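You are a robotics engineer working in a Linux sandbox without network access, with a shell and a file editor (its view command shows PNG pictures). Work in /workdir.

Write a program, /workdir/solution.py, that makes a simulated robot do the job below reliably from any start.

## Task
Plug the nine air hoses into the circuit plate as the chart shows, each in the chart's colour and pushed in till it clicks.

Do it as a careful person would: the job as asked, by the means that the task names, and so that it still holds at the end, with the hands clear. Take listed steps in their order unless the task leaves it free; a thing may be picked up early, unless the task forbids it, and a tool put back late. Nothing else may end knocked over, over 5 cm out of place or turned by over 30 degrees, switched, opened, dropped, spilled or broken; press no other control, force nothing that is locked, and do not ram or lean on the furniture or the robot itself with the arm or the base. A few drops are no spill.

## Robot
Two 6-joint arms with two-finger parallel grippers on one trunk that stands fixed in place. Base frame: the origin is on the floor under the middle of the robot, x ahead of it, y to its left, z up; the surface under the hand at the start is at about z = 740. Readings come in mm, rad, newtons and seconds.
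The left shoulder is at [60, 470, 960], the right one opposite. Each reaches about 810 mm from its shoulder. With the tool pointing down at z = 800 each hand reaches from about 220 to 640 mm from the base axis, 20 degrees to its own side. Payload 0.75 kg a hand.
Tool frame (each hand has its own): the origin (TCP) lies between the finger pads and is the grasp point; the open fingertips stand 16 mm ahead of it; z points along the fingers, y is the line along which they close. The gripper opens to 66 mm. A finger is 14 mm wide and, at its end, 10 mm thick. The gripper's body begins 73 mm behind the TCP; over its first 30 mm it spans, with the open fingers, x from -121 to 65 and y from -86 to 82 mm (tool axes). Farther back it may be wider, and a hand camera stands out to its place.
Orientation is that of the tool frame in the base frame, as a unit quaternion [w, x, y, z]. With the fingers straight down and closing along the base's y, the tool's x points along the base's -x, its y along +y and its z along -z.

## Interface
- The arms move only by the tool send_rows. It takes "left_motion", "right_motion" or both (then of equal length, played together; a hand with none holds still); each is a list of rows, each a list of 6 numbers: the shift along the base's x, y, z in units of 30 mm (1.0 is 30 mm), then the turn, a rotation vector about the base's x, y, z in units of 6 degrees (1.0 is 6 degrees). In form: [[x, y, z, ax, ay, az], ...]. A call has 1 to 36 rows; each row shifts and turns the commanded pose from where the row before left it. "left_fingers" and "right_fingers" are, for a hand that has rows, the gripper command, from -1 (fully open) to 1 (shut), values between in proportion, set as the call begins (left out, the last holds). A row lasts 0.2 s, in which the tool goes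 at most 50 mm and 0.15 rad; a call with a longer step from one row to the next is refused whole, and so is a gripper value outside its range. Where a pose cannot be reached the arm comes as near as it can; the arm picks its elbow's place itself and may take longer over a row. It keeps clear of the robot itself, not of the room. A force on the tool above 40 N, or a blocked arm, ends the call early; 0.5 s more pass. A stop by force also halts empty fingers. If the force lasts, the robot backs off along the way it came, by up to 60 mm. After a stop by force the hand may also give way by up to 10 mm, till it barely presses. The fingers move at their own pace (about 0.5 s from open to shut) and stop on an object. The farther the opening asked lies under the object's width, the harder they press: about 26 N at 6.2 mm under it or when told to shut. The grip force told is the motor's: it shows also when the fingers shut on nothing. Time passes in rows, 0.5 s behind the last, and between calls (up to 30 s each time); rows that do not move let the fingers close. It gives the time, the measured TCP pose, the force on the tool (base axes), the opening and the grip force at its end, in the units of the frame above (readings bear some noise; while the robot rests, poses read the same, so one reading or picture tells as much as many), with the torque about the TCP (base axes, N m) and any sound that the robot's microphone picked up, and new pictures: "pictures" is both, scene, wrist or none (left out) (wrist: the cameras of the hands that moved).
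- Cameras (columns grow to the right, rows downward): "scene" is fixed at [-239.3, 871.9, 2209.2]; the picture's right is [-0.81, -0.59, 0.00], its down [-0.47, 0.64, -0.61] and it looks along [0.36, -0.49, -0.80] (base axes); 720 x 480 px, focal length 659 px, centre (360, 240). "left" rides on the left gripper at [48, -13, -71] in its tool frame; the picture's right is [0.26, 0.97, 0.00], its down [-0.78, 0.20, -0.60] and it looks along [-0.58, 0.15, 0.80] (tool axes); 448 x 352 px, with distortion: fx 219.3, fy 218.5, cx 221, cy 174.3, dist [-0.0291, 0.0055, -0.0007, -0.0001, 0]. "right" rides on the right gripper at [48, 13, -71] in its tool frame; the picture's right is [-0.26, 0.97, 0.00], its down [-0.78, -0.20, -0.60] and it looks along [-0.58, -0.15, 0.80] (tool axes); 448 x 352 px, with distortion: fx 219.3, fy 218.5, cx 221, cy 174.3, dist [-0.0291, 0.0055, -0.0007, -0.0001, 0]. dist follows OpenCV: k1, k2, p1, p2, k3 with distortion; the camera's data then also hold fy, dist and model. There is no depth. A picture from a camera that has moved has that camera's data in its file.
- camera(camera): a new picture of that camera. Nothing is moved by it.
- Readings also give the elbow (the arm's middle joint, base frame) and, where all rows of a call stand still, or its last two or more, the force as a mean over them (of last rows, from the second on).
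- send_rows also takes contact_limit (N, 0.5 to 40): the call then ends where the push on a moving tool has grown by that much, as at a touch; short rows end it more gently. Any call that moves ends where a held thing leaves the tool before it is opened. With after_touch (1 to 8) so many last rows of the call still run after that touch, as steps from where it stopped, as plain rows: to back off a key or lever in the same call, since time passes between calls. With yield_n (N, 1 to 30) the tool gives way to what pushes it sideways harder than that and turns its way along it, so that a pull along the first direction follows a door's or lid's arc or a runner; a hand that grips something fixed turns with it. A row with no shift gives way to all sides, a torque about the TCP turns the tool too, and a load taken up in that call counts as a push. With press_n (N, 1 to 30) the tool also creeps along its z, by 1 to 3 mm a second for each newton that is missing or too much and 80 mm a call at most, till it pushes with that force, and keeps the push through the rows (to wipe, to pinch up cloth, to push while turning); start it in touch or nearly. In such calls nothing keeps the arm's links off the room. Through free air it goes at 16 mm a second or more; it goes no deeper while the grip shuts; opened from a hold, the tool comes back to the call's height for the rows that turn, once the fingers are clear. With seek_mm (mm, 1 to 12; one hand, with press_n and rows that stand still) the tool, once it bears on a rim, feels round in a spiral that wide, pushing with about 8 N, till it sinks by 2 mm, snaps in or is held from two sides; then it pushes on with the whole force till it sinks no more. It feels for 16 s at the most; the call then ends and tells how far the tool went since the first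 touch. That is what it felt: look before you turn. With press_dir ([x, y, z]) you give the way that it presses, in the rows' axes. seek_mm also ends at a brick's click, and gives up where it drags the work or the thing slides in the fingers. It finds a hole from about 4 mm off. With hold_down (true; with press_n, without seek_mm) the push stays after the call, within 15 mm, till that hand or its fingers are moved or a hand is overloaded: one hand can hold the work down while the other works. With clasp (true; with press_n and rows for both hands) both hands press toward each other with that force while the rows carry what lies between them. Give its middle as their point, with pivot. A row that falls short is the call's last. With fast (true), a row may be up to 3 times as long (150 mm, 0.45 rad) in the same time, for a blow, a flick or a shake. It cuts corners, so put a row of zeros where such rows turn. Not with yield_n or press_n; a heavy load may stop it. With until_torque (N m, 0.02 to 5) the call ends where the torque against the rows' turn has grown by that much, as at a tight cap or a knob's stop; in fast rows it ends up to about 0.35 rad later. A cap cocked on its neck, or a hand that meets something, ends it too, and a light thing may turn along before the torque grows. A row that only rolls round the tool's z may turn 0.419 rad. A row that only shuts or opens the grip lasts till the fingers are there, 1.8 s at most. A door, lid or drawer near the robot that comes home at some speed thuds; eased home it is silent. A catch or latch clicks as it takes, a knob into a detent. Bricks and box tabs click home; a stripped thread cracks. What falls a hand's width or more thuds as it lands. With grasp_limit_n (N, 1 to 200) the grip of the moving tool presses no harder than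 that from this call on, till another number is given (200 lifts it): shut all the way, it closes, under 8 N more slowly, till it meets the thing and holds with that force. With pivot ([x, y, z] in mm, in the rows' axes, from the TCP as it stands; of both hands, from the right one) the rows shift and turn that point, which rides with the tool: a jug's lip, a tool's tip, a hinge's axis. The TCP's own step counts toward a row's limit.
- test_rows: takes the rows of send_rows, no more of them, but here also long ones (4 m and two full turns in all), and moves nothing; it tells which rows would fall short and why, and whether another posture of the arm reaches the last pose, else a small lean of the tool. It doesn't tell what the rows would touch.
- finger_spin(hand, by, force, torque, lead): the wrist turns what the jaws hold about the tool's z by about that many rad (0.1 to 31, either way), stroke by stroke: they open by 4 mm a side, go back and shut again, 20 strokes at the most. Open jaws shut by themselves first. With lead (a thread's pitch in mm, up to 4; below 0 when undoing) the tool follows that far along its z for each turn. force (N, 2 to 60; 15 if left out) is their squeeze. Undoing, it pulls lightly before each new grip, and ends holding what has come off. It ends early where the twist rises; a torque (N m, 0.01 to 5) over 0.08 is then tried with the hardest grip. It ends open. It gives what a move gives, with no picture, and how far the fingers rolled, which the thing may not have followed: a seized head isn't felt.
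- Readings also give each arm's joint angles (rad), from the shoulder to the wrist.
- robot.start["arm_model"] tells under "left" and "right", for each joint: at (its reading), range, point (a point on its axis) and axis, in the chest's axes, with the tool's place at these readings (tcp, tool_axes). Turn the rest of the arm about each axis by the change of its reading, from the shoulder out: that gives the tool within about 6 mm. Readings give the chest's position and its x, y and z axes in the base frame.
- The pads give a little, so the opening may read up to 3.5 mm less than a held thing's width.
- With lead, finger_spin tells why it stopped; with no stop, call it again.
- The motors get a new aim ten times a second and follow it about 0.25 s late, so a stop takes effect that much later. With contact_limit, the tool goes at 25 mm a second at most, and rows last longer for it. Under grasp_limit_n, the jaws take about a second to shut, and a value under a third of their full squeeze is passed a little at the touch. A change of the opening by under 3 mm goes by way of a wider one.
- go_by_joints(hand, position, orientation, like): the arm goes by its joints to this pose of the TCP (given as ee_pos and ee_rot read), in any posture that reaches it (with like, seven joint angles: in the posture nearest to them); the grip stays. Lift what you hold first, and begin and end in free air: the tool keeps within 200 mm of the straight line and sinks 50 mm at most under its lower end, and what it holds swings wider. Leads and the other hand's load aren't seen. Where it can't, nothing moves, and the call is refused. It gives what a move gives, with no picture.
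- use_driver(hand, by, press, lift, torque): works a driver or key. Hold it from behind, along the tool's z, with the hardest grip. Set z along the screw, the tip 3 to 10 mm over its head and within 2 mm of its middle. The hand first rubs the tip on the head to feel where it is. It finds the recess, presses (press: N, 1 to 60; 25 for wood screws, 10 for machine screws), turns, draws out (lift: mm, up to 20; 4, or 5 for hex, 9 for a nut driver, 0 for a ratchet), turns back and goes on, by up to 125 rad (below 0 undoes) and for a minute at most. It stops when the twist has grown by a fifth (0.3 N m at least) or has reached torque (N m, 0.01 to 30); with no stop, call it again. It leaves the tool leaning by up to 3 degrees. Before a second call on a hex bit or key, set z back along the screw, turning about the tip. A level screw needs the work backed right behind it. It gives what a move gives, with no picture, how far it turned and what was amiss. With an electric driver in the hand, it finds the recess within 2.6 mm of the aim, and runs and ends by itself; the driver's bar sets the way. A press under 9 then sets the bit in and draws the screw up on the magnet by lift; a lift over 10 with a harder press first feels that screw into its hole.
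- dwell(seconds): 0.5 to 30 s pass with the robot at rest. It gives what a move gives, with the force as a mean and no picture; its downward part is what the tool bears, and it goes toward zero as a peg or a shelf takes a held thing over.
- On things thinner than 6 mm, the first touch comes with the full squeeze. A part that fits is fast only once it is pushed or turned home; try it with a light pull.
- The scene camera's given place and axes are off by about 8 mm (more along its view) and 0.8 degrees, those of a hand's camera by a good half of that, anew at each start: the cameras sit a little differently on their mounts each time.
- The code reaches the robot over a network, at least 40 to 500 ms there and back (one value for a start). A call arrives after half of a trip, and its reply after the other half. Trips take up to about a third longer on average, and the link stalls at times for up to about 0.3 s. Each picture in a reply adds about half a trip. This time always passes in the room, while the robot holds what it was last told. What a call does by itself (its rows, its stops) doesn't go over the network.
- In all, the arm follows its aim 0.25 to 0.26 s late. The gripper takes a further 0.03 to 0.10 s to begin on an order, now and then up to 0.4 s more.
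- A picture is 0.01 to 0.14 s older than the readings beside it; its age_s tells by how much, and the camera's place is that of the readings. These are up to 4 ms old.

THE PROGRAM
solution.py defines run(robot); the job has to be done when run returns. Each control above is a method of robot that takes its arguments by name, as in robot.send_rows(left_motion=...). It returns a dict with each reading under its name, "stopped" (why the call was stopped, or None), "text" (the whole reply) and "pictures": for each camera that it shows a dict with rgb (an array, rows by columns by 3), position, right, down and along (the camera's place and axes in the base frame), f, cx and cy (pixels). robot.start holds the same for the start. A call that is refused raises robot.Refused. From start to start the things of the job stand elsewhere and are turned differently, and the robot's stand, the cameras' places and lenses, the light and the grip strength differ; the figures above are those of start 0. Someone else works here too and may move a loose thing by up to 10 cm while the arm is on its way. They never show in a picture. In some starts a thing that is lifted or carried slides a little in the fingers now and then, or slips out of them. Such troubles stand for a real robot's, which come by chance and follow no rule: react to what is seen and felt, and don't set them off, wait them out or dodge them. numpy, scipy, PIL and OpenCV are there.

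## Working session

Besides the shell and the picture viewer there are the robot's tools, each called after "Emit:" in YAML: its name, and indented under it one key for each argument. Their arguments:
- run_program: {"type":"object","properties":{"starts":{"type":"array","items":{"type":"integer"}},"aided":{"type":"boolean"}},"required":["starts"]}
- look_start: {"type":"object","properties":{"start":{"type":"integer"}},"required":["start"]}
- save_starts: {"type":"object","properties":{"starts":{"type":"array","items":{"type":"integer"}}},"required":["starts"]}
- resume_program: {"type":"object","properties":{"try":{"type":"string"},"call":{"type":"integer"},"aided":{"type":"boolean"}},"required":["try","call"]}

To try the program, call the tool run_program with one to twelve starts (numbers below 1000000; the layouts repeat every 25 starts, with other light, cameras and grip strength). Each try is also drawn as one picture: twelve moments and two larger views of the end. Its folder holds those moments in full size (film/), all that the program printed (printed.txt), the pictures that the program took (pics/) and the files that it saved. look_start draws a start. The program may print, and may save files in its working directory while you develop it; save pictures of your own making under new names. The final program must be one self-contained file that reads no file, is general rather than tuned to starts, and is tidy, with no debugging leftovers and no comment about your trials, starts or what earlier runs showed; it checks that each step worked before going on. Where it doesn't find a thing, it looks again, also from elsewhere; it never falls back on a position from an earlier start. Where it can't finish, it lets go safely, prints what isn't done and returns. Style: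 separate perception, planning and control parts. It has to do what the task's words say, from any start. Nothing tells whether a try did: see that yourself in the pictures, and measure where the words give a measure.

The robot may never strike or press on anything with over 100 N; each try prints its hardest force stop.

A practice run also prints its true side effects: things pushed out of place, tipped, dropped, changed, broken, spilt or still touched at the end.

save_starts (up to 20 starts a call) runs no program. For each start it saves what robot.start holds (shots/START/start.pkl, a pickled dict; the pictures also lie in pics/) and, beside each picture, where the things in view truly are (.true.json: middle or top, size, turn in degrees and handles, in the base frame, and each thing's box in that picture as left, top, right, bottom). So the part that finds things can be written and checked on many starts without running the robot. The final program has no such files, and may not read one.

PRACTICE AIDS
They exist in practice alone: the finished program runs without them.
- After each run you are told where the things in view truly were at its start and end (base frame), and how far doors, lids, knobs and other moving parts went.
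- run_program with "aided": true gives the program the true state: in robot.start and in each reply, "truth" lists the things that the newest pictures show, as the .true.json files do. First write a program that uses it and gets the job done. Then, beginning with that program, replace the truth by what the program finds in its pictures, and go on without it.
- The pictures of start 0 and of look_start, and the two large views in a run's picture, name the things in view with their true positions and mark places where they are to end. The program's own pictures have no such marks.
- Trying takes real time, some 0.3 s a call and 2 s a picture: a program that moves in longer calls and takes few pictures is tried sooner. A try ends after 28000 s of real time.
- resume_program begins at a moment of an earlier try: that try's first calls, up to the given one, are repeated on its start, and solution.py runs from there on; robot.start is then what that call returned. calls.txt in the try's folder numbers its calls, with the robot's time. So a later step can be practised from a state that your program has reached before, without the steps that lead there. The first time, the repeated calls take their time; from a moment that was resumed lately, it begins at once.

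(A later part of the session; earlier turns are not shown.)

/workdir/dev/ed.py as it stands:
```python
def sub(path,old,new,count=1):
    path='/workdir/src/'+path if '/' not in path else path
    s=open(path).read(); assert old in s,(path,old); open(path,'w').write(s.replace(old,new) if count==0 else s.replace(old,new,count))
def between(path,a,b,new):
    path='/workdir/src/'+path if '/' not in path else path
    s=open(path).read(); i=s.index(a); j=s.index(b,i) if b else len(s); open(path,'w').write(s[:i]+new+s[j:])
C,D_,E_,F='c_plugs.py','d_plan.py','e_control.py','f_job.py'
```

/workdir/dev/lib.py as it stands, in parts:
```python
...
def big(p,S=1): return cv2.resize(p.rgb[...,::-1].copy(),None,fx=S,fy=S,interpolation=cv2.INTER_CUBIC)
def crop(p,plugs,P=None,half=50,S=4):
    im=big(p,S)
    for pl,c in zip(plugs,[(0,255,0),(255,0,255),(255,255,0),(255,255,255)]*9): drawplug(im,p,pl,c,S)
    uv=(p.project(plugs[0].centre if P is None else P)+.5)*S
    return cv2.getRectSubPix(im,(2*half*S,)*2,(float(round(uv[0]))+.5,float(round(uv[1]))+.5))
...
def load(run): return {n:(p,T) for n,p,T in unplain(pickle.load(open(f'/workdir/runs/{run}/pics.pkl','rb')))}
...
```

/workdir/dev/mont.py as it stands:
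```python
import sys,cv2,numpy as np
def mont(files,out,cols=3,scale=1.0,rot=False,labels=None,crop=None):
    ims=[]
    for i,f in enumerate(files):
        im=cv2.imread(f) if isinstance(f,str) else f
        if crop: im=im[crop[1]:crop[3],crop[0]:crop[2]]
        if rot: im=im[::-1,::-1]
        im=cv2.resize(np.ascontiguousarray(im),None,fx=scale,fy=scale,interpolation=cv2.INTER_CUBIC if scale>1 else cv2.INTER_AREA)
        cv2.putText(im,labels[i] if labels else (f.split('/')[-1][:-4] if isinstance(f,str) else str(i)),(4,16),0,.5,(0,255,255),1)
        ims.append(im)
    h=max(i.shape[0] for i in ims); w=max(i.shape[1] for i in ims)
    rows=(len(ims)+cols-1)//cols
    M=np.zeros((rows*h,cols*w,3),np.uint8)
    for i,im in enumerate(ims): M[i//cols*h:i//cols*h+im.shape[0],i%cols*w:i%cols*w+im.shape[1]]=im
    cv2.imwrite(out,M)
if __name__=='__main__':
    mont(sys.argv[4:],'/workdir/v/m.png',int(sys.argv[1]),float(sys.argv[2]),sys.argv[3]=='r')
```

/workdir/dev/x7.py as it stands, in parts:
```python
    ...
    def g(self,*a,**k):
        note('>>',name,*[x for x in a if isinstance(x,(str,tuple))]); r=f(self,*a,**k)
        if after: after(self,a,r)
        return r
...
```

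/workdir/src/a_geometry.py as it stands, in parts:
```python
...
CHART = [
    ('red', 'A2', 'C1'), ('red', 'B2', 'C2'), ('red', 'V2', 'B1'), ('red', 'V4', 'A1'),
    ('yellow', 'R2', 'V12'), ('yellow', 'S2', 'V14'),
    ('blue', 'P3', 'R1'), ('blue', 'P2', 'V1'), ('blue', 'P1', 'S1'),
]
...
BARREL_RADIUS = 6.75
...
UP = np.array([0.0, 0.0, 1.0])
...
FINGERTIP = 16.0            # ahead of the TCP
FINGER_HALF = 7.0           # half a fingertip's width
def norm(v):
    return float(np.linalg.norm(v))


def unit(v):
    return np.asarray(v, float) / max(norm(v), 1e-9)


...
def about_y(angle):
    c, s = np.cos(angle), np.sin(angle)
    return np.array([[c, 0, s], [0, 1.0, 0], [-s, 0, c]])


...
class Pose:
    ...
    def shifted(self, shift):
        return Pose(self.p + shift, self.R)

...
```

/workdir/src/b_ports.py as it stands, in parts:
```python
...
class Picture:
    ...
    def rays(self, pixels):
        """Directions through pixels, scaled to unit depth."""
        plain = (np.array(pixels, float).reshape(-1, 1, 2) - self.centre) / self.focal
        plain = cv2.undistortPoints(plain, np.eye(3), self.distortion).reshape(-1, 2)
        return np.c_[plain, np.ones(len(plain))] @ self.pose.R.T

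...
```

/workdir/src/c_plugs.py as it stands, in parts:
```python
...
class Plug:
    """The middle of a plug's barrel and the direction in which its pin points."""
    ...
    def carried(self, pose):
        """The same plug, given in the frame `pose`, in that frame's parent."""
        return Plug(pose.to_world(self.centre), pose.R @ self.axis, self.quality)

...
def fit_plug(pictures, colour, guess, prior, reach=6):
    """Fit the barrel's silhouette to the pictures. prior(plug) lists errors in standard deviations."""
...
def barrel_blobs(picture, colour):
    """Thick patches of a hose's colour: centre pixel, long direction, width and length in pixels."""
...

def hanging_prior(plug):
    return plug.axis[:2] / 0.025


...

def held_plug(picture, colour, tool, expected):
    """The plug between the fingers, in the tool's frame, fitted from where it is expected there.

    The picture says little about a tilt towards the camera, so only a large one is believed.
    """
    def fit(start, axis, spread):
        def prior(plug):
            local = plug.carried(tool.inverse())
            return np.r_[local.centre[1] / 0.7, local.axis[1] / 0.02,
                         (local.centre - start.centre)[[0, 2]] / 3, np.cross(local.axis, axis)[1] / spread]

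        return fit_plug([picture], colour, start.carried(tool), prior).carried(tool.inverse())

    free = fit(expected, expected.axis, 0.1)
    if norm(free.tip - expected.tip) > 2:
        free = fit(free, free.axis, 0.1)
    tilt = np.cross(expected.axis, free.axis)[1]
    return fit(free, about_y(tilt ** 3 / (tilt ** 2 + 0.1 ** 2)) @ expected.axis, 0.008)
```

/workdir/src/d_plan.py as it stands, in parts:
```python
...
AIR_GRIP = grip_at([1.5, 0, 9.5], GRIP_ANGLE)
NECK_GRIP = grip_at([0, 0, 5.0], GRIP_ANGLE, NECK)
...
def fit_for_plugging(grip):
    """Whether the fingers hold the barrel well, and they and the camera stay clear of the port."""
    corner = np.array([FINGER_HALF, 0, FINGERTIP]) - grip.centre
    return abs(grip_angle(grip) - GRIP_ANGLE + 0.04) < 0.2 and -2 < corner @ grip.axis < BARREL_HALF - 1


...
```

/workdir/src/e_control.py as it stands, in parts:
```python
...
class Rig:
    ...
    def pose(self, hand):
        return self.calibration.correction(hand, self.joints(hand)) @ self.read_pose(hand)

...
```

```bash
cd /workdir; cat dev/v2.py dev/lib.py; for s in 18 4; do echo == $s; grep -nE "TROUBLE|hanging|>> |expected" runs/018_start$s/log.txt | cut -c1-170 | tail -22; done
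```

```text
exec(open('/workdir/dev/lib.py').read())
run=sys.argv[1]; P=load(run); ns=[int(a) for a in sys.argv[2:]]
mont([big(P[n][0]) for n in ns],'v/m.png',3,1,True,[str(n) for n in ns])
import glob,pickle,sys,time,os
for _f in sorted(glob.glob('/workdir/src/[a-z]_*.py')): exec(compile(open(_f).read(),_f,'exec'))
np.set_printoptions(precision=2, suppress=True, linewidth=200)
def pics_of(path):
    L=pickle.load(open(path,'rb')); V=[]
    for i,o in enumerate(L):
        for h in HANDS:
            if h in o.get('pictures',{}) and h+'_ee_pos' in o:
                p=Picture(h,o['pictures'][h],joint_angles(o,h)); p.i=i; p.o=o; V.append(p)
    return V
from mont import mont
def drawplug(im,p,plug,col=(0,255,0),S=1):
    pts,_=outline(p,plug); f=lambda P: np.round(((np.clip(p.project(P),-2000,2000)+.5)*S-.5)*8).astype(np.int32)
    cv2.polylines(im,[f(pts)],True,col,1,cv2.LINE_AA,3); cv2.polylines(im,[f(plug.point(np.array([BARREL_HALF,BARREL_HALF+PIN_LENGTH])))],False,col,1,cv2.LINE_AA,3)
def big(p,S=1): return cv2.resize(p.rgb[...,::-1].copy(),None,fx=S,fy=S,interpolation=cv2.INTER_CUBIC)
def crop(p,plugs,P=None,half=50,S=4):
    im=big(p,S)
    for pl,c in zip(plugs,[(0,255,0),(255,0,255),(255,255,0),(255,255,255)]*9): drawplug(im,p,pl,c,S)
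    uv=(p.project(plugs[0].centre if P is None else P)+.5)*S
    return cv2.getRectSubPix(im,(2*half*S,)*2,(float(round(uv[0]))+.5,float(round(uv[1]))+.5))
exec(open('/workdir/dev/rec.py').read().replace('Rig.look=_look2','').replace('Rig.send=_send2',''))
def load(run): return {n:(p,T) for n,p,T in unplain(pickle.load(open(f'/workdir/runs/{run}/pics.pkl','rb')))}
def moves(run): return unplain(pickle.load(open(f'/workdir/runs/{run}/moves.pkl','rb')))
== 18
37:   # >> settle right
41:   # >> settle right
45:   # >> close right
48:   # expected [ 0.2 -0.6 12.2] ax[0.81 0.   0.59] q1.00 ang 54.1 got [ 0.   0.4 12. ] ax[0.85 0.02 0.53] q0.83 ang 58.1
52:   # >> hand_over
56:   # hanging 5.78 [434.5 -42.9 980.2] ax[-0.02 -0.01 -1.  ] q0.98 ang -178.7
59:   # hanging 3.18 [433.3 -40.2 981.6] ax[-0.02 -0.02 -1.  ] q0.98 ang -178.8
62:   # hanging 0.62 [433.2 -39.8 981.2] ax[-0.04  0.02 -1.  ] q1.00 ang -177.6
63:   # >> settle left
67:   # >> close left
70:   # expected [1.1 0.2 9.7] ax[0.81 0.01 0.58] q1.00 ang 54.3 got [ 0.1 -0.2  9.1] ax[ 0.84 -0.01  0.54] q0.83 ang 57.3
73:   # >> pass_on right
75:   # >> let_go right
80:   # >> hand_over
84:   # hanging 180.91 [ 441.9  147.9 1149.7] ax[-0.05  0.01 -1.  ] q0.58 ang -177.3
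87:   # TROUBLE the hanging plug is not in view
89:   # >> hand_over
93:   # hanging 178.81 [ 441.6  148.3 1147.2] ax[-0.06  0.02 -1.  ] q0.58 ang -176.6
96:   # TROUBLE the hanging plug is not in view
98:   # >> hand_over
102:   # hanging 178.47 [ 441.1  148.4 1146.7] ax[-0.06  0.02 -1.  ] q0.56 ang -176.5
105:   # TROUBLE the hanging plug is not in view
== 4
425:   # >> settle left
429:   # >> settle left
433:   # >> close left
436:   # expected [-1.9 -0.9 13.5] ax[0.86 0.   0.52] q1.00 ang 58.9 got [-3.1 -0.2 12.1] ax[ 0.86 -0.02  0.52] q0.90 ang 58.8
440:   # >> hand_over
444:   # hanging 7.25 [392.4   1.7 977.9] ax[ 0.02  0.02 -1.  ] q0.94 ang 178.9
447:   # hanging 4.05 [393.6  -1.8 979.7] ax[ 0.   -0.01 -1.  ] q0.83 ang 179.9
450:   # hanging 0.96 [393.1  -1.  979.4] ax[-0.   -0.04 -1.  ] q0.88 ang -180.0
451:   # >> settle right
455:   # >> close right
458:   # expected [2.  0.2 9.2] ax[ 0.81 -0.    0.59] q0.88 ang 54.0 got [1.8 0.3 9. ] ax[0.82 0.01 0.57] q0.83 ang 55.1
461:   # >> pass_on left
463:   # >> let_go left
468:   # >> hand_over
472:   # hanging 183.58 [ 432.8 -197.3 1151.5] ax[-0.05 -0.03 -1.  ] q0.60 ang -177.2
475:   # TROUBLE the hanging plug is not in view
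477:   # >> hand_over
481:   # hanging 181.85 [ 432.8 -196.4 1150. ] ax[-0.03 -0.02 -1.  ] q0.56 ang -178.1
484:   # TROUBLE the hanging plug is not in view
486:   # >> hand_over
490:   # hanging 190.4 [ 432.  -200.1 1157.7] ax[-0.06 -0.03 -1.  ] q0.56 ang -176.8
493:   # TROUBLE the hanging plug is not in view
```

```bash
cd /workdir; sed -n 73,90p runs/018_start18/log.txt | cut -c1-220;  sed -n 461,476p runs/018_start4/log.txt | cut -c1-220; python3 - <<'E'
exec(open('dev/lib.py').read())
ims=[];lab=[]
for run in ('018_start18','018_start4','018_start8'):
    P=load(run); print(run,list(P)[-14:])
E
```

```text
   # >> pass_on right
51 send_rows t=106.7 left n=18 p=[455.3, 183.4, 1118.5] F=[-7.0, 3.3, -4.7] w=12.3 right n=18 p=[485.6, 105.8, 996.7] F=[-8.1, -7.4, -0.1] w=12.3   
   # >> let_go right
52 send_rows t=108.4 right n=3 p=[485.8, 106.1, 996.9] F=[-7.4, -8.5, 0.3] w=66.2 {'right_fingers': -1.0}  
53 send_rows t=110.4 right n=6 p=[468.5, 57.3, 1027.9] F=[8.6, 9.4, -0.7] w=66.2   
54 send_rows t=114.0 right n=14 p=[428.2, -327.7, 1032.3] F=[6.8, 2.5, 1.7] w=66.2   
   # CHECKPOINT 54 54
   # >> hand_over
55 send_rows t=115.9 left n=5 p=[439.2, 133.5, 1159.4] F=[-8.8, 7.2, -8.6] w=12.3   
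56 send_rows t=119.3 right n=13 p=[453.6, -4.9, 1089.5] F=[-5.2, -6.5, -1.3] w=66.2 {'right_fingers': -1.0}  
57 camera {'camera': 'right'}
   # hanging 180.91 [ 441.9  147.9 1149.7] ax[-0.05  0.01 -1.  ] q0.58 ang -177.3
58 send_rows t=122.0 right n=6 p=[433.0, -50.2, 1122.4] F=[6.4, 6.4, 1.2] w=66.2   
59 send_rows t=125.4 right n=13 p=[427.7, -325.3, 1033.6] F=[7.8, 2.0, 1.2] w=66.2   
   # TROUBLE the hanging plug is not in view
   # CHECKPOINT 59 59
   # >> hand_over
60 send_rows t=126.9 left n=3 p=[439.8, 132.2, 1156.5] F=[12.1, -8.8, 8.8] w=12.3   
   # >> pass_on left
273 send_rows t=508.8 left n=18 p=[430.3, -145.8, 989.0] F=[-5.9, 8.1, -0.2] w=12.6 right n=18 p=[406.5, -229.8, 1117.2] F=[-5.4, -2.5, -3.6] w=12.8   
   # >> let_go left
274 send_rows t=510.6 left n=3 p=[430.6, -146.6, 989.8] F=[-5.4, 7.8, 0.3] w=66.1 {'left_fingers': -1.0}  
275 send_rows t=512.5 left n=6 p=[410.5, -98.3, 1021.7] F=[7.4, -9.7, -0.6] w=66.1   
276 send_rows t=516.1 left n=14 p=[378.4, 328.1, 1033.3] F=[6.1, -2.2, 0.4] w=66.1   
   # CHECKPOINT 276 276
   # >> hand_over
277 send_rows t=518.1 right n=5 p=[424.5, -192.6, 1157.4] F=[-7.0, -4.1, -7.8] w=12.8   
278 send_rows t=521.9 left n=15 p=[382.9, -47.2, 1079.7] F=[-4.4, 5.9, -1.6] w=66.1 {'left_fingers': -1.0}  
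279 camera {'camera': 'left'}
   # hanging 183.58 [ 432.8 -197.3 1151.5] ax[-0.05 -0.03 -1.  ] q0.60 ang -177.2
280 send_rows t=524.4 left n=6 p=[354.0, -8.6, 1116.2] F=[4.9, -6.9, 2.0] w=66.1   
281 send_rows t=527.6 left n=12 p=[377.3, 327.2, 1033.1] F=[6.1, -3.4, 0.6] w=66.1   
   # TROUBLE the hanging plug is not in view
   # CHECKPOINT 281 281Traceback (most recent call last):
  File "<stdin>", line 1, in <module>
  File "<string>", line 11, in <module>
ModuleNotFoundError: No module named 'mont'
```

```bash
cd /workdir; sed -i 's/^from mont import mont/sys.path.insert(0,"\/workdir\/dev"); from mont import mont/' dev/lib.py; grep -n "camera\|TROUBLE\|>> \|hanging\|expected" runs/018_start8/log.txt | cut -c1-130 | sed -n '/^1[5-9][0-9]:/,$p' | head -70; python3 - <<'E'
exec(open('dev/lib.py').read())
ims=[];lab=[]
for run,ns in (('018_start18',[57,62]),('018_start4',[279,284])):
    P=load(run)
    for n in ns: ims.append(big(P[n][0])); lab.append(f'{run} {n}')
mont(ims,'v/m.png',2,1,True,lab)
E
```

```text
150:   # expected [-0.1  0.4 12.8] ax[ 0.81 -0.    0.58] q1.00 ang 54.3 got [-0.3  0.4 12.6] ax[ 0.81 -0.01  0.58] q0.85 ang 54.3
154:   # >> hand_over
157:98 camera {'camera': 'left'}
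158:   # hanging 18.8 [453.3 -90.7 973.8] ax[-0.02 -0.02 -1.  ] q0.90 ang -179.1
160:100 camera {'camera': 'left'}
161:   # hanging 6.41 [449.9 -85.8 976.2] ax[-0.02 -0.02 -1.  ] q0.94 ang -179.1
163:102 camera {'camera': 'left'}
164:   # hanging 1.16 [449.5 -84.9 976.8] ax[-0.02 -0.03 -1.  ] q0.90 ang -179.1
165:   # >> settle left
170:   # >> close left
172:   # expected [33.8  0.4 29.8] ax[ 0.81 -0.    0.58] q0.90 ang 54.3 got [33.8  0.4 29.8] ax[ 0.81 -0.    0.58] q0.90 ang 54.3
175:   # >> bring_first right ('C2', 'B2')
178:   # >> plug_in
180:111 camera {'camera': 'right'}
195:   # >> let_go right
200:   # >> hand_over
203:124 camera {'camera': 'right'}
204:   # hanging 92.06 [626.3 -54.6 806.1] ax[-0.02  0.01 -1.  ] q0.85 ang -179.0
207:   # TROUBLE the hanging plug is not in view
209:   # >> hand_over
212:129 camera {'camera': 'right'}
213:   # hanging 10.8 [550.9 -45.9 848.7] ax[ 0.08 -0.02 -1.  ] q0.77 ang 175.2
215:131 camera {'camera': 'right'}
216:   # hanging 7.27 [549.3 -52.2 851.8] ax[ 0.08 -0.03 -1.  ] q0.96 ang 175.3
218:133 camera {'camera': 'right'}
219:   # hanging 0.86 [549.2 -52.9 852.4] ax[ 0.09 -0.03 -1.  ] q0.94 ang 175.1
220:   # >> settle right
225:   # >> close right
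227:138 camera {'camera': 'right'}
228:   # expected [2.5 0.5 9.6] ax[0.81 0.01 0.58] q0.94 ang 54.3 got [4.7 1.2 8.9] ax[ 0.81 -0.02  0.58] q0.73 ang 54.4
229:   # >> let_go left
234:   # >> bring_second right B2
236:   # >> plug_in
238:144 camera {'camera': 'right'}
253:   # >> let_go right
258:   # >> pick
259:   # >> find_hose
261:156 camera {'camera': 'right'}
264:158 camera {'camera': 'right'}
266:160 camera {'camera': 'right'}
267:   # >> settle right
271:   # >> settle right
274:   # >> close right
276:165 camera {'camera': 'right'}
277:   # expected [-0.8  0.3 12. ] ax[0.81 0.   0.59] q1.00 ang 54.0 got [-1.6  0.4 13.4] ax[0.85 0.   0.53] q0.88 ang 58.0
279:   # TROUBLE the right arm cannot reach [ 660. -521. 1157.]
281:   # >> hand_over
285:170 camera {'camera': 'left'}
286:   # hanging 27.35 [ 466.4 -120.2  971.5] ax[-0.   -0.02 -1.  ] q0.92 ang -179.9
288:172 camera {'camera': 'left'}
289:   # hanging 4.61 [ 462.6 -118.5  973.4] ax[-0.01 -0.01 -1.  ] q0.92 ang -179.5
291:174 camera {'camera': 'left'}
292:   # hanging 1.69 [ 461.4 -117.8  974.4] ax[-0.01 -0.01 -1.  ] q0.92 ang -179.6
293:   # >> settle left
298:   # >> close left
300:   # expected [31.2 -0.5 27.7] ax[ 0.81 -0.    0.59] q0.92 ang 53.9 got [31.2 -0.5 27.7] ax[ 0.81 -0.    0.59] q0.92 ang 53.9
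303:   # >> bring_first right ('V2', 'B1')
306:   # >> plug_in
308:183 camera {'camera': 'right'}
309:   # TROUBLE the plug has shifted in the fingers
```

View /workdir/v/m.png

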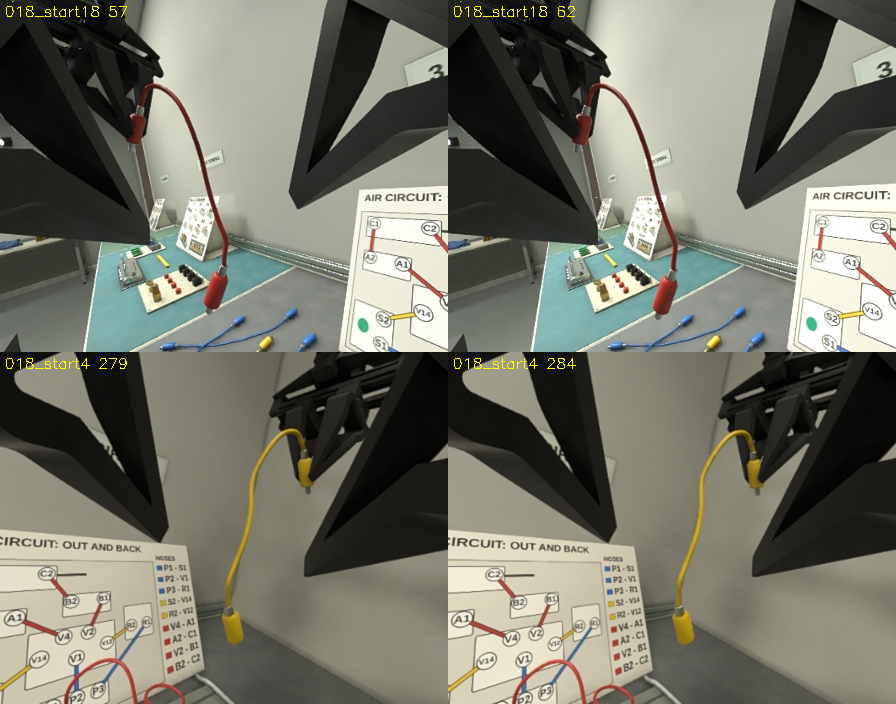

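```bash
cd /workdir; export OMP_NUM_THREADS=1 OPENBLAS_NUM_THREADS=1; sed -n 196,212p runs/018_start8/log.txt | cut -c1-200; sed -n 277,309p runs/018_start8/log.txt | grep send_rows | cut -c1-200; python3 - <<'E'
exec(open('dev/lib.py').read())
ims=[];lab=[]
for run,ns in (('018_start8',[124,129,165,170,174,183]),):
    P=load(run)
    for n in ns: ims.append(big(P[n][0])); lab.append(f'{run} {n}')
mont(ims,'v/m.png',3,1,True,lab)
E
ls shots | wc -l; python3 -c "
import json;d=json.load(open('shots/0/pics/000_scene.true.json')) if __import__('os').path.exists('shots/0/pics/000_scene.true.json') else None; print(str(d)[:1500])"; ls shots/0 shots/0/pics
```

```text
119 send_rows t=195.8 right n=3 p=[617.9, -67.1, 807.4] F=[2.3, 2.3, -2.1] w=26.4 {'right_fingers': 0.21212121212121215}  
120 send_rows t=197.6 right n=6 p=[594.5, -109.5, 843.7] F=[8.7, 3.8, -4.4] w=26.4   
121 send_rows t=201.0 right n=14 p=[429.3, -339.5, 1027.6] F=[6.4, 1.8, 1.0] w=26.4   
   # CHECKPOINT 121 121
   # >> hand_over
122 send_rows t=202.8 left n=4 p=[545.4, -53.9, 900.8] F=[-8.9, 7.6, 0.6] w=2.4   
123 send_rows t=206.6 right n=16 p=[535.7, -146.3, 909.3] F=[-7.6, -3.0, 2.5] w=66.0 {'right_fingers': -1.0}  
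124 camera {'camera': 'right'}
   # hanging 92.06 [626.3 -54.6 806.1] ax[-0.02  0.01 -1.  ] q0.85 ang -179.0
125 send_rows t=208.7 right n=6 p=[530.4, -195.7, 942.0] F=[9.6, 2.0, -2.3] w=66.0   
126 send_rows t=212.6 right n=16 p=[429.8, -338.5, 1027.1] F=[6.9, 1.9, 1.5] w=66.0   
   # TROUBLE the hanging plug is not in view
   # CHECKPOINT 126 126
   # >> hand_over
127 send_rows t=214.0 left n=3 p=[547.1, -53.7, 899.7] F=[9.8, -8.4, -4.1] w=2.4   
128 send_rows t=217.8 right n=16 p=[535.1, -147.9, 910.2] F=[-7.3, -2.6, 1.2] w=66.0 {'right_fingers': -1.0}  
129 camera {'camera': 'right'}
166 send_rows t=274.7 right n=7 p=[679.7, -512.8, 825.2] F=[11.2, -1.7, -4.1] w=12.2   
167 send_rows t=282.7 right n=36 p=[467.6, -204.6, 1131.8] F=[2.1, 1.4, -2.9] w=12.3   
168 send_rows t=284.1 right n=4 p=[435.9, -199.2, 1154.3] F=[1.2, -0.5, -3.9] w=12.3   
169 send_rows t=287.8 left n=15 p=[389.4, -53.6, 1086.1] F=[-2.9, 5.3, -0.9] w=66.1 {'left_fingers': -1.0}  
171 send_rows t=290.4 left n=8 p=[443.1, -93.5, 1029.9] F=[-6.6, 8.3, -1.6] w=66.1   
173 send_rows t=292.2 left n=4 p=[458.6, -117.8, 1020.4] F=[-8.0, 11.3, -1.4] w=66.1   
175 send_rows t=294.1 left n=4 p=[456.9, -118.4, 1020.1] F=[10.3, -14.3, 2.2] w=66.1   
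176 send_rows t=295.1 left n=2 p=[456.4, -118.8, 1020.6] F=[4.2, -7.4, -1.8] w=66.1   
177 send_rows t=296.0 left n=2 p=[457.7, -117.7, 1020.9] F=[4.2, -6.8, -2.2] w=66.1   
178 send_rows t=297.6 left n=3 p=[457.3, -117.6, 1021.8] F=[5.5, -8.2, 0.0] w=2.3 {'left_fingers': 1.0}  
179 send_rows t=299.2 right n=5 p=[434.4, -200.2, 1114.5] F=[8.6, 4.1, 5.0] w=12.3   
180 send_rows t=303.4 left n=15 p=[532.8, -76.1, 957.0] F=[-8.7, 10.9, -0.8] w=2.3 right n=15 p=[492.7, -149.3, 908.0] F=[-3.9, -2.3, 2.1] w=12.3   
181 send_rows t=305.2 left n=6 p=[534.1, -76.0, 898.6] F=[1.2, -0.8, 3.0] w=2.3 right n=6 p=[489.3, -150.5, 851.3] F=[1.3, 0.5, 2.2] w=12.2   
182 send_rows t=306.6 right n=4 p=[489.7, -148.4, 834.7] F=[-5.0, -2.5, 2.4] w=12.2   
25
{'time_s': 0.0, 'things': [{'name': 'air hose', 'centre': [443.0, 358.0, 743.0], 'corners': [[319.0, 352.0, 747.0], [568.0, 364.0, 747.0], [568.0, 364.0, 747.0], [319.0, 352.0, 747.0]], 'top_z': 747.0, 'box': [226, 311, 302, 360]}, {'name': 'hose plug', 'centre': [298.0, 351.0, 747.0], 'size': [14.0, 14.0, 45.0], 'yaw': -87.0, 'tilt': 90, 'foot_top_z': [740.0, 754.0], 'box': [301, 359, 316, 370]}, {'name': 'hose plug', 'centre': [588.0, 365.0, 747.0], 'size': [14.0, 14.0, 45.0], 'yaw': -87.0, 'tilt': 90, 'foot_top_z': [740.0, 754.0], 'box': [213, 303, 226, 313]}, {'name': 'air hose', 'centre': [397.0, 312.0, 743.0], 'corners': [[272.0, 308.0, 747.0], [522.0, 315.0, 747.0], [522.0, 315.0, 747.0], [272.0, 308.0, 747.0]], 'top_z': 747.0, 'box': [252, 307, 327, 358]}, {'name': 'hose plug', 'centre': [252.0, 307.0, 747.0], 'size': [14.0, 14.0, 45.0], 'yaw': -88.0, 'tilt': 90, 'foot_top_z': [740.0, 754.0], 'box': [327, 357, 343, 368]}, {'name': 'hose plug', 'centre': [542.0, 316.0, 747.0], 'size': [14.0, 14.0, 45.0], 'yaw': -88.0, 'tilt': 90,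 'foot_top_z': [740.0, 754.0], 'box': [239, 299, 252, 309]}, {'name': 'air hose', 'centre': [457.0, 256.0, 743.0], 'corners': [[580.0, 232.0, 747.0], [580.0, 232.0, 747.0], [334.0, 280.0, 747.0], [334.0, 280.0, 747.0]], 'top_z': 747.0, 'box': [257, 275, 315, 336]}, {'name': 'hose plug', 'centre': [315.0, 284.0, 747.0], 'size': [14.0, 14.0, 45.0], 'yaw': -101.0, 'tilt': 90, 'foot_top_z': [740.0, 754.0], 'box': [315, 335, 327, 348]}, {'name': 'ho
shots/0:
pics
start.pkl

shots/0/pics:
000_left.json
000_left.png
000_left.true.json
000_right.json
000_right.png
000_right.true.json
000_scene.json
000_scene.png
000_scene.true.json
```

View /workdir/v/m.png

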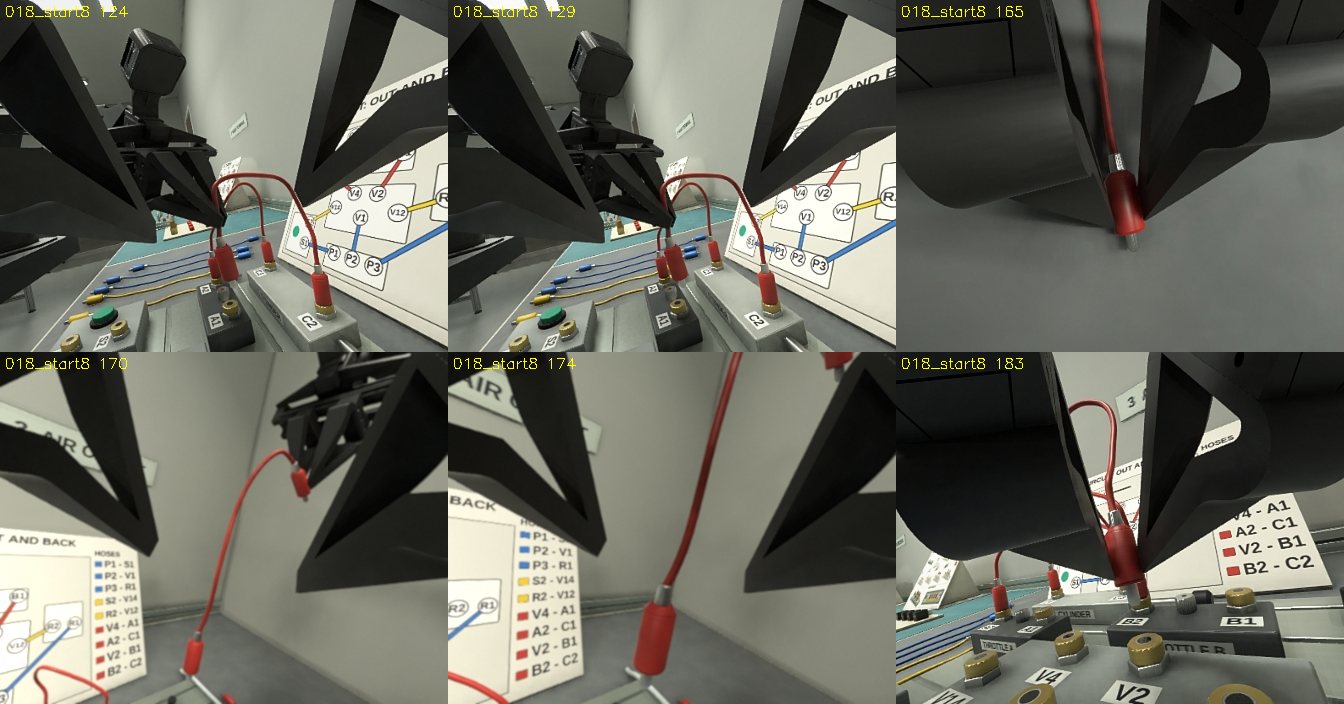

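```bash
cd /workdir; export OMP_NUM_THREADS=1 OPENBLAS_NUM_THREADS=1; cat > dev/t26.py <<'E'
exec(open('dev/lib.py').read())
P=load('018_start8')
def PP(pl): return f'{pl.centre.round(1)} ax{pl.axis.round(2)*1} q{pl.quality:.2f} ang {np.degrees(np.arctan2(pl.axis[0],pl.axis[2])):.1f}'
exp=Plug([-1.6,0.4,13.4],[0.85,0,0.53]); ims=[]
for n in (165,183):
    p,T=P[n]; g=held_plug(p,'red',T['right'],exp); print(PP(g), fit_for_plugging(g), (np.array([FINGER_HALF,0,FINGERTIP])-g.centre)@g.axis)
    ims.append(crop(p,[g.carried(T['right']),exp.carried(T['right'])],half=60,S=4))
mont(ims,'v/m.png',2,1,True,['165','183'])
E
python3 dev/t26.py; grep -h "held\|expected" runs/018_*/log.txt | cut -c1-150 | grep held | head -50
```

```text
[-1.6  0.4 13.4] ax[0.86 0.01 0.52] q0.88 ang 58.8 True 8.663568978831071
[-2.7  0.6 17.1] ax[0.9  0.   0.43] q0.77 ang 64.7 False 8.277905481543694
   # held [-0.6  0.9 12.1] ax[ 0.82 -0.03  0.58] q0.73 ang 54.6 port True [ 0.25 -0.67 -0.79]
   # held [-0.8 -0.2 11.4] ax[0.85 0.01 0.52] q0.85 ang 58.5 port True [ 0.25 -0.01  0.57]
   # held [ 0.6 -0.1 12. ] ax[ 0.81 -0.01  0.59] q0.73 ang 54.1 port True [-0.36 -0.06 -0.34]
   # held [1.4 0.7 8.9] ax[ 0.84 -0.01  0.55] q0.90 ang 56.7 port True [-0.33 -0.34 -0.65]
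   # held [1.6 1.  9.2] ax[ 0.83 -0.01  0.56] q0.79 ang 55.7 port True [-0.03 -0.56  0.1 ]
   # held [ 0.1  0.1 11.9] ax[ 0.86 -0.01  0.51] q0.69 ang 59.6 port True [-0.54 -0.2  -1.32]
   # held [1.1 1.5 9.5] ax[ 0.82 -0.    0.58] q0.85 ang 54.7 port True [0.43 0.5  0.36]
   # held [ 0.4 -0.  12.5] ax[ 0.84 -0.    0.54] q0.79 ang 57.0 port True [-0.65  0.58  0.47]
   # held [ 0.9 -0.1  7.9] ax[0.84 0.02 0.55] q0.69 ang 56.9 port True [-0.73  0.11 -0.3 ]
   # held [ 1.7  0.1 13.2] ax[ 0.86 -0.02  0.5 ] q0.92 ang 59.7 port True [-0.3  -1.13  0.97]
   # held [-2.7 -0.1 13.1] ax[ 0.82 -0.    0.57] q0.71 ang 55.1 port False [-0.84  0.74  0.06]
   # held [-0.6 -0.  10.3] ax[ 0.83 -0.    0.56] q0.79 ang 55.9 port True [-0.24  0.28 -0.46]
   # held [-1.2 -0.3 11.9] ax[ 0.82 -0.    0.57] q0.77 ang 55.0 port True [-0.92  0.34  0.04]
   # held [ 2.3 -0.2  9.5] ax[ 0.84 -0.    0.55] q0.96 ang 56.7 port True [-0.76 -0.27  0.39]
   # held [ 3.  -0.1  9.6] ax[ 0.82 -0.01  0.57] q0.83 ang 55.6 port True [-0.26  0.03  0.09]
   # held [-2.1  0.1 12. ] ax[ 0.82 -0.01  0.57] q0.71 ang 55.0 port True [-0.1   0.47  0.2 ]
   # held [ 1.9 -0.1  9.3] ax[0.83 0.   0.56] q0.88 ang 55.7 port True [-0.2  -0.43 -0.12]
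   # held [-0.8  0.  13.3] ax[0.84 0.01 0.55] q0.83 ang 56.9 port True [-0.43 -0.26 -0.02]
   # held [ 0.6  0.7 11.8] ax[0.86 0.01 0.5 ] q0.94 ang 59.7 port True [-0.6   0.14 -0.73]
   # held [0.2 0.7 9.1] ax[ 0.84 -0.01  0.55] q0.94 ang 56.7 port True [-1.29  0.73 -1.53]
   # held [-1.1  0.6 12.8] ax[ 0.82 -0.    0.57] q0.77 ang 55.2 port True [-0.81  0.83  0.42]
   # held [4.5 0.9 8.8] ax[0.82 0.01 0.57] q0.79 ang 55.1 port True [-0.88  0.22  0.97]
```

View /workdir/v/m.png

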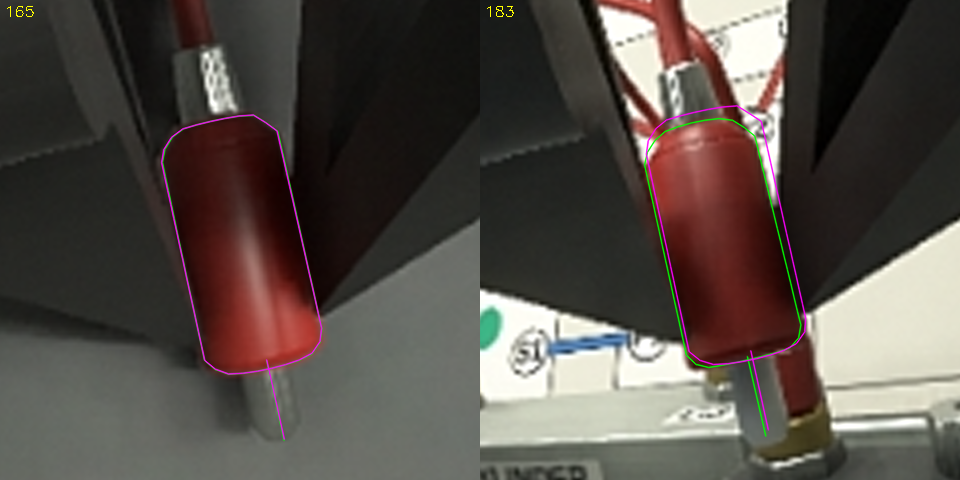

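```bash
cd /workdir; python3 - <<'E'
import json,collections,glob
c=collections.Counter()
for f in glob.glob('shots/*/pics/*.true.json'):
    d=json.load(open(f))
    for t in d['things']: c[t['name']]+=1
    ks=d.keys()
print(c,ks)
d=json.load(open('shots/0/pics/000_scene.true.json'))
seen=set()
for t in d['things']:
    if t['name'] not in ('air hose','hose plug'): print(str(t)[:260])
E
ls runs/018_start0; cat runs/018_start0/printed.txt | head
```

```text
Counter({'hose plug': 750, 'air hose': 450}) dict_keys(['time_s', 'things'])
calls.txt
cp_104.pkl
cp_117.pkl
cp_129.pkl
cp_141.pkl
cp_152.pkl
cp_165.pkl
cp_183.pkl
cp_196.pkl
cp_207.pkl
cp_222.pkl
cp_235.pkl
cp_24.pkl
cp_252.pkl
cp_263.pkl
cp_290.pkl
cp_303.pkl
cp_36.pkl
cp_48.pkl
cp_62.pkl
cp_81.pkl
cp_94.pkl
film
film.png
log.txt
moves.pkl
pics
pics.pkl
printed.txt
solution.py
TROUBLE 141 the right arm cannot reach [ 421. -331. 1157.]
TROUBLE 196 the right arm cannot reach [ 415. -394. 1157.]
TROUBLE 331 the left arm cannot reach [ 459.  172. 1157.]
```

```bash
cd /workdir; export OMP_NUM_THREADS=1 OPENBLAS_NUM_THREADS=1; cp -r src dev/src_018; python3 - <<'E'
exec(open('dev/ed.py').read())
s=open(C).read()
a=s.index('def hanging_prior'); b=s.index('def held_plug')
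s=s[:a]+'''def believed(tilt):
    """A picture says little about a tilt towards the camera, so only a large one is believed."""
    return tilt ** 3 / (tilt ** 2 + 0.1 ** 2)


def guess_plugs(picture, colour):
    """Plugs that would explain the thick patches of a colour, placed by their apparent size, pin down."""
    guesses = []
    for pixel, direction, width, length in barrel_blobs(picture, colour):
        if width > 7 and length < 3.5 * width:
            ray, ahead = picture.rays([pixel, pixel + direction])
            centre = picture.pose.p + ray * 2 * BARREL_RADIUS * picture.focal[0] / width * np.sqrt(norm(ray))
            edge_on = unit(np.cross(ray, ahead))
            guesses.append(Plug(centre, edge_on[2] * edge_on - UP if length > 1.3 * width else -UP))
    return guesses


def hanging_plug(picture, colour, expected, tolerance):
    """The plug that hangs within `tolerance` mm of where it is expected, or None."""
    ahead, plugs = unit((expected.centre - picture.pose.p) * [1, 1, 0]), []
    for guess in [expected] + guess_plugs(picture, colour):
        if norm(guess.centre - expected.centre) < tolerance + 30:
            free = fit_plug([picture], colour, guess, lambda plug: plug.axis[:2] / 0.15)
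            tilt = believed(free.axis @ ahead)
            start = Plug(free.centre, free.axis + (tilt - free.axis @ ahead) * ahead)
            plugs.append(fit_plug([picture], colour, start, lambda plug: (plug.axis[None] @ ahead - tilt) / 0.01, 3))
    return max((plug for plug in plugs if plug.quality > 0.5 and norm(plug.centre - expected.centre) < tolerance),
               key=lambda plug: plug.quality - norm(plug.centre - expected.centre) / 100, default=None)


'''+s[b:]
s=s.replace('''    """The plug between the fingers, in the tool's frame, fitted from where it is expected there.

    The picture says little about a tilt towards the camera, so only a large one is believed.
    """''','''    """The plug between the fingers, in the tool's frame, fitted from where it is expected there."""''')
s=s.replace("about_y(tilt ** 3 / (tilt ** 2 + 0.1 ** 2))","about_y(believed(tilt))")
open(C,'w').write(s)
E
cat > dev/t27.py <<'E'
exec(open('dev/lib.py').read())
import re
def PP(pl): return pl and f'{pl.centre.round(1)} ax{pl.axis.round(2)*1} q{pl.quality:.2f}'
for run in sys.argv[1:]:
    P=load(run); L=open(f'runs/{run}/log.txt').read().split('\n'); prev=None; col='red'; k=0
    for i,l in enumerate(L):
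        if 'SEATED' in l: k+=1
        if '>> hand_over' in l: prev=None
        if '# hanging' in l:
            n=int(L[i-1].split()[0]); p,T=P[n]; col=CHART[min(k//2,8)][0]
            if prev is None:
                t=T[p.hand]; f=t.R[:,2]; t=t.shifted(90*f+10*unit(f*[1,1,0])); e=AIR_GRIP.carried(t)
                if abs(t.p[2]-985)>20 and t.p[2]>950 : e=NECK_GRIP.carried(t)
                e=Plug(e.centre,-UP)
            t0=time.time(); g=hanging_plug(p,col,prev or e,25 if prev else 60)
            print(n,l[12:70],'| NEW',PP(g),f'{time.time()-t0:.1f}'); prev=g
E
python3 dev/t27.py 018_start8 018_start18 018_start4
```

```text
Traceback (most recent call last):
  File "<stdin>", line 2, in <module>
FileNotFoundError: [Errno 2] No such file or directory: 'c_plugs.py'
Traceback (most recent call last):
  File "/workdir/dev/t27.py", line 15, in <module>
    t0=time.time(); g=hanging_plug(p,col,prev or e,25 if prev else 60)
                      ^^^^^^^^^^^^
NameError: name 'hanging_plug' is not defined. Did you mean: 'hanging_plugs'?
```

```bash
cd /workdir; export OMP_NUM_THREADS=1 OPENBLAS_NUM_THREADS=1; cat dev/ed.py; python3 - <<'E'
C='src/c_plugs.py'
s=open(C).read()
a=s.index('def hanging_prior'); b=s.index('def held_plug')
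s=s[:a]+'''def believed(tilt):
    """A picture says little about a tilt towards the camera, so only a large one is believed."""
    return tilt ** 3 / (tilt ** 2 + 0.1 ** 2)


def guess_plugs(picture, colour):
    """Plugs that would explain the thick patches of a colour, placed by their apparent size, pin down."""
    guesses = []
    for pixel, direction, width, length in barrel_blobs(picture, colour):
        if width > 7 and length < 3.5 * width:
            ray, ahead = picture.rays([pixel, pixel + direction])
            centre = picture.pose.p + ray * 2 * BARREL_RADIUS * picture.focal[0] / width * np.sqrt(norm(ray))
            edge_on = unit(np.cross(ray, ahead))
            guesses.append(Plug(centre, edge_on[2] * edge_on - UP if length > 1.3 * width else -UP))
    return guesses


def hanging_plug(picture, colour, expected, tolerance):
    """The plug that hangs within `tolerance` mm of where it is expected, or None."""
    ahead, plugs = unit((expected.centre - picture.pose.p) * [1, 1, 0]), []
    for guess in [expected] + guess_plugs(picture, colour):
        if norm(guess.centre - expected.centre) < tolerance + 30:
            free = fit_plug([picture], colour, guess, lambda plug: plug.axis[:2] / 0.15)
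            tilt = believed(free.axis @ ahead)
            start = Plug(free.centre, free.axis + (tilt - free.axis @ ahead) * ahead)
            plugs.append(fit_plug([picture], colour, start, lambda plug: (plug.axis[None] @ ahead - tilt) / 0.01, 3))
    return max((plug for plug in plugs if plug.quality > 0.5 and norm(plug.centre - expected.centre) < tolerance),
               key=lambda plug: plug.quality - norm(plug.centre - expected.centre) / 100, default=None)


'''+s[b:]
s=s.replace('''    """The plug between the fingers, in the tool's frame, fitted from where it is expected there.

    The picture says little about a tilt towards the camera, so only a large one is believed.
    """''','''    """The plug between the fingers, in the tool's frame, fitted from where it is expected there."""''')
s=s.replace("about_y(tilt ** 3 / (tilt ** 2 + 0.1 ** 2))","about_y(believed(tilt))")
open(C,'w').write(s)
E
python3 dev/t27.py 018_start8 018_start18 018_start4
```

```text
def sub(path,old,new,count=1):
    path='/workdir/src/'+path if '/' not in path else path
    s=open(path).read(); assert old in s,(path,old); open(path,'w').write(s.replace(old,new) if count==0 else s.replace(old,new,count))
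def between(path,a,b,new):
    path='/workdir/src/'+path if '/' not in path else path
    s=open(path).read(); i=s.index(a); j=s.index(b,i) if b else len(s); open(path,'w').write(s[:i]+new+s[j:])
C,D_,E_,F='c_plugs.py','d_plan.py','e_control.py','f_job.py'
41  24.9 [428.7 -58.8 976.5] ax[-0.12 -0.05 -0.99] q0.94 ang  | NEW [428.4 -57.7 977. ] ax[-0.13 -0.11 -0.99] q0.96 0.3
43  14.31 [440.7 -51.6 979.2] ax[-0.07 -0.05 -1.  ] q1.00 ang | NEW [440.7 -51.5 979.2] ax[-0.07 -0.06 -1.  ] q1.00 0.3
45  6.97 [446.5 -47.7 979.8] ax[-0.06  0.01 -1.  ] q0.98 ang  | NEW [446.6 -47.7 979.8] ax[-0.06  0.01 -1.  ] q0.98 0.3
98  18.8 [453.3 -90.7 973.8] ax[-0.02 -0.02 -1.  ] q0.90 ang  | NEW [452.5 -89.1 974.6] ax[ 0.02 -0.11 -0.99] q0.88 0.3
100  6.41 [449.9 -85.8 976.2] ax[-0.02 -0.02 -1.  ] q0.94 ang  | NEW [449.7 -85.3 976.4] ax[ 0.   -0.06 -1.  ] q0.94 0.3
102  1.16 [449.5 -84.9 976.8] ax[-0.02 -0.03 -1.  ] q0.90 ang  | NEW [449.5 -84.9 976.8] ax[-0.02 -0.03 -1.  ] q0.90 0.3
124  92.06 [626.3 -54.6 806.1] ax[-0.02  0.01 -1.  ] q0.85 ang | NEW [549.2 -47.3 849.6] ax[ 0.1  -0.12 -0.99] q0.69 0.2
129  10.8 [550.9 -45.9 848.7] ax[ 0.08 -0.02 -1.  ] q0.77 ang  | NEW [550.9 -45.6 848.5] ax[ 0.1  -0.06 -0.99] q0.81 0.3
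131  7.27 [549.3 -52.2 851.8] ax[ 0.08 -0.03 -1.  ] q0.96 ang  | NEW [549.2 -52.3 851.9] ax[ 0.08 -0.06 -0.99] q0.96 0.3
133  0.86 [549.2 -52.9 852.4] ax[ 0.09 -0.03 -1.  ] q0.94 ang  | NEW [549.1 -52.9 852.4] ax[ 0.09 -0.03 -1.  ] q0.92 0.2
170  27.35 [ 466.4 -120.2  971.5] ax[-0.   -0.02 -1.  ] q0.92  | NEW [ 465.7 -119.5  972. ] ax[ 0.03 -0.05 -1.  ] q0.94 0.2
172  4.61 [ 462.6 -118.5  973.4] ax[-0.01 -0.01 -1.  ] q0.92 a | NEW [ 462.5 -118.4  973.5] ax[ 0.   -0.02 -1.  ] q0.94 0.2
174  1.69 [ 461.4 -117.8  974.4] ax[-0.01 -0.01 -1.  ] q0.92 a | NEW [ 461.5 -118.   974.3] ax[-0.01 -0.01 -1.  ] q0.92 0.2
41  5.78 [434.5 -42.9 980.2] ax[-0.02 -0.01 -1.  ] q0.98 ang  | NEW [434.7 -43.3 980. ] ax[-0.06  0.06 -1.  ] q1.00 0.2
43  3.18 [433.3 -40.2 981.6] ax[-0.02 -0.02 -1.  ] q0.98 ang  | NEW [433.3 -40.2 981.6] ax[-0.02 -0.02 -1.  ] q0.98 0.2
45  0.62 [433.2 -39.8 981.2] ax[-0.04  0.02 -1.  ] q1.00 ang  | NEW [433.2 -39.8 981.1] ax[-0.06  0.06 -1.  ] q1.00 0.2
57  180.91 [ 441.9  147.9 1149.7] ax[-0.05  0.01 -1.  ] q0.58 | NEW [463.6  87.3 998.4] ax[-0.31  0.4  -0.86] q0.90 0.2
62  178.81 [ 441.6  148.3 1147.2] ax[-0.06  0.02 -1.  ] q0.58 | NEW [463.9  86.5 994.4] ax[-0.34  0.35 -0.87] q0.92 0.2
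67  178.47 [ 441.1  148.4 1146.7] ax[-0.06  0.02 -1.  ] q0.56 | NEW [463.8  86.2 993.9] ax[-0.32  0.38 -0.87] q0.90 0.2
40  10.76 [439.2 -47.3 980.7] ax[-0.02 -0.   -1.  ] q1.00 ang | NEW [439.2 -47.5 980.7] ax[-0.03  0.02 -1.  ] q1.00 0.2
42  4.08 [438.4 -43.7 982.4] ax[-0.02 -0.02 -1.  ] q0.98 ang  | NEW [438.4 -43.9 982.3] ax[-0.01 -0.05 -1.  ] q0.98 0.3
44  0.34 [438.3 -43.4 982.5] ax[-0.02  0.02 -1.  ] q1.00 ang  | NEW [438.3 -43.3 982.5] ax[-0.02  0.04 -1.  ] q1.00 0.2
91  4.58 [470.8 -82.5 981.6] ax[-0.03 -0.   -1.  ] q0.98 ang  | NEW [470.9 -83.2 981.4] ax[-0.05  0.09 -0.99] q1.00 0.2
93  3.08 [470.6 -79.8 983.1] ax[-0.03 -0.02 -1.  ] q0.98 ang  | NEW [470.7 -80.  983.1] ax[-0.03 -0.05 -1.  ] q0.98 0.2
95  0.47 [470.4 -80.2 983.1] ax[-0.03  0.03 -1.  ] q1.00 ang  | NEW [470.4 -80.2 983. ] ax[-0.04  0.05 -1.  ] q1.00 0.2
143  10.07 [ 439.9 -125.3  980.6] ax[-0.02 -0.01 -1.  ] q0.96  | NEW [ 440.1 -125.4  980.5] ax[-0.08  0.05 -1.  ] q0.98 0.2
145  2.86 [ 438.3 -123.5  982.1] ax[-0.01 -0.03 -1.  ] q0.98 a | NEW [ 438.3 -123.6  982. ] ax[-0.   -0.05 -1.  ] q1.00 0.2
147  0.74 [ 437.9 -122.8  982. ] ax[-0.04  0.   -1.  ] q1.00 a | NEW [ 437.9 -122.8  982. ] ax[-0.05  0.01 -1.  ] q1.00 0.3
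194  5.68 [474.1 -80.3 979.5] ax[-0.01  0.   -1.  ] q0.96 ang  | NEW [474.1 -80.5 979.5] ax[-0.04  0.17 -0.98] q1.00 0.3
196  3.47 [473.2 -77.2 980.9] ax[-0.02  0.02 -1.  ] q0.98 ang  | NEW [473.2 -77.3 980.9] ax[-0.02  0.04 -1.  ] q0.98 0.3
198  0.32 [473.4 -77.  981. ] ax[-0.02  0.02 -1.  ] q0.98 ang  | NEW [473.5 -77.1 981. ] ax[-0.02  0.03 -1.  ] q0.98 0.3
263  7.25 [392.4   1.7 977.9] ax[ 0.02  0.02 -1.  ] q0.94 ang  | NEW [393.3  -0.9 978.9] ax[-0.02  0.13 -0.99] q0.94 0.2
265  4.05 [393.6  -1.8 979.7] ax[ 0.   -0.01 -1.  ] q0.83 ang  | NEW [393.5  -1.7 979.5] ax[ 0.04 -0.11 -0.99] q0.83 0.2
267  0.96 [393.1  -1.  979.4] ax[-0.   -0.04 -1.  ] q0.88 ang  | NEW [393.1  -1.  979.3] ax[ 0.03 -0.14 -0.99] q0.96 0.2
279  183.58 [ 432.8 -197.3 1151.5] ax[-0.05 -0.03 -1.  ] q0.60 | NEW [ 428.7 -128.2  999.1] ax[ 0.05 -0.56 -0.83] q0.90 0.3
284  181.85 [ 432.8 -196.4 1150. ] ax[-0.03 -0.02 -1.  ] q0.56 | NEW [ 429.  -128.4  998.9] ax[ 0.05 -0.56 -0.83] q0.92 0.2
289  190.4 [ 432.  -200.1 1157.7] ax[-0.06 -0.03 -1.  ] q0.56  | NEW [ 428.3 -128.3 1002.7] ax[ 0.04 -0.54 -0.84] q0.90 0.2
```

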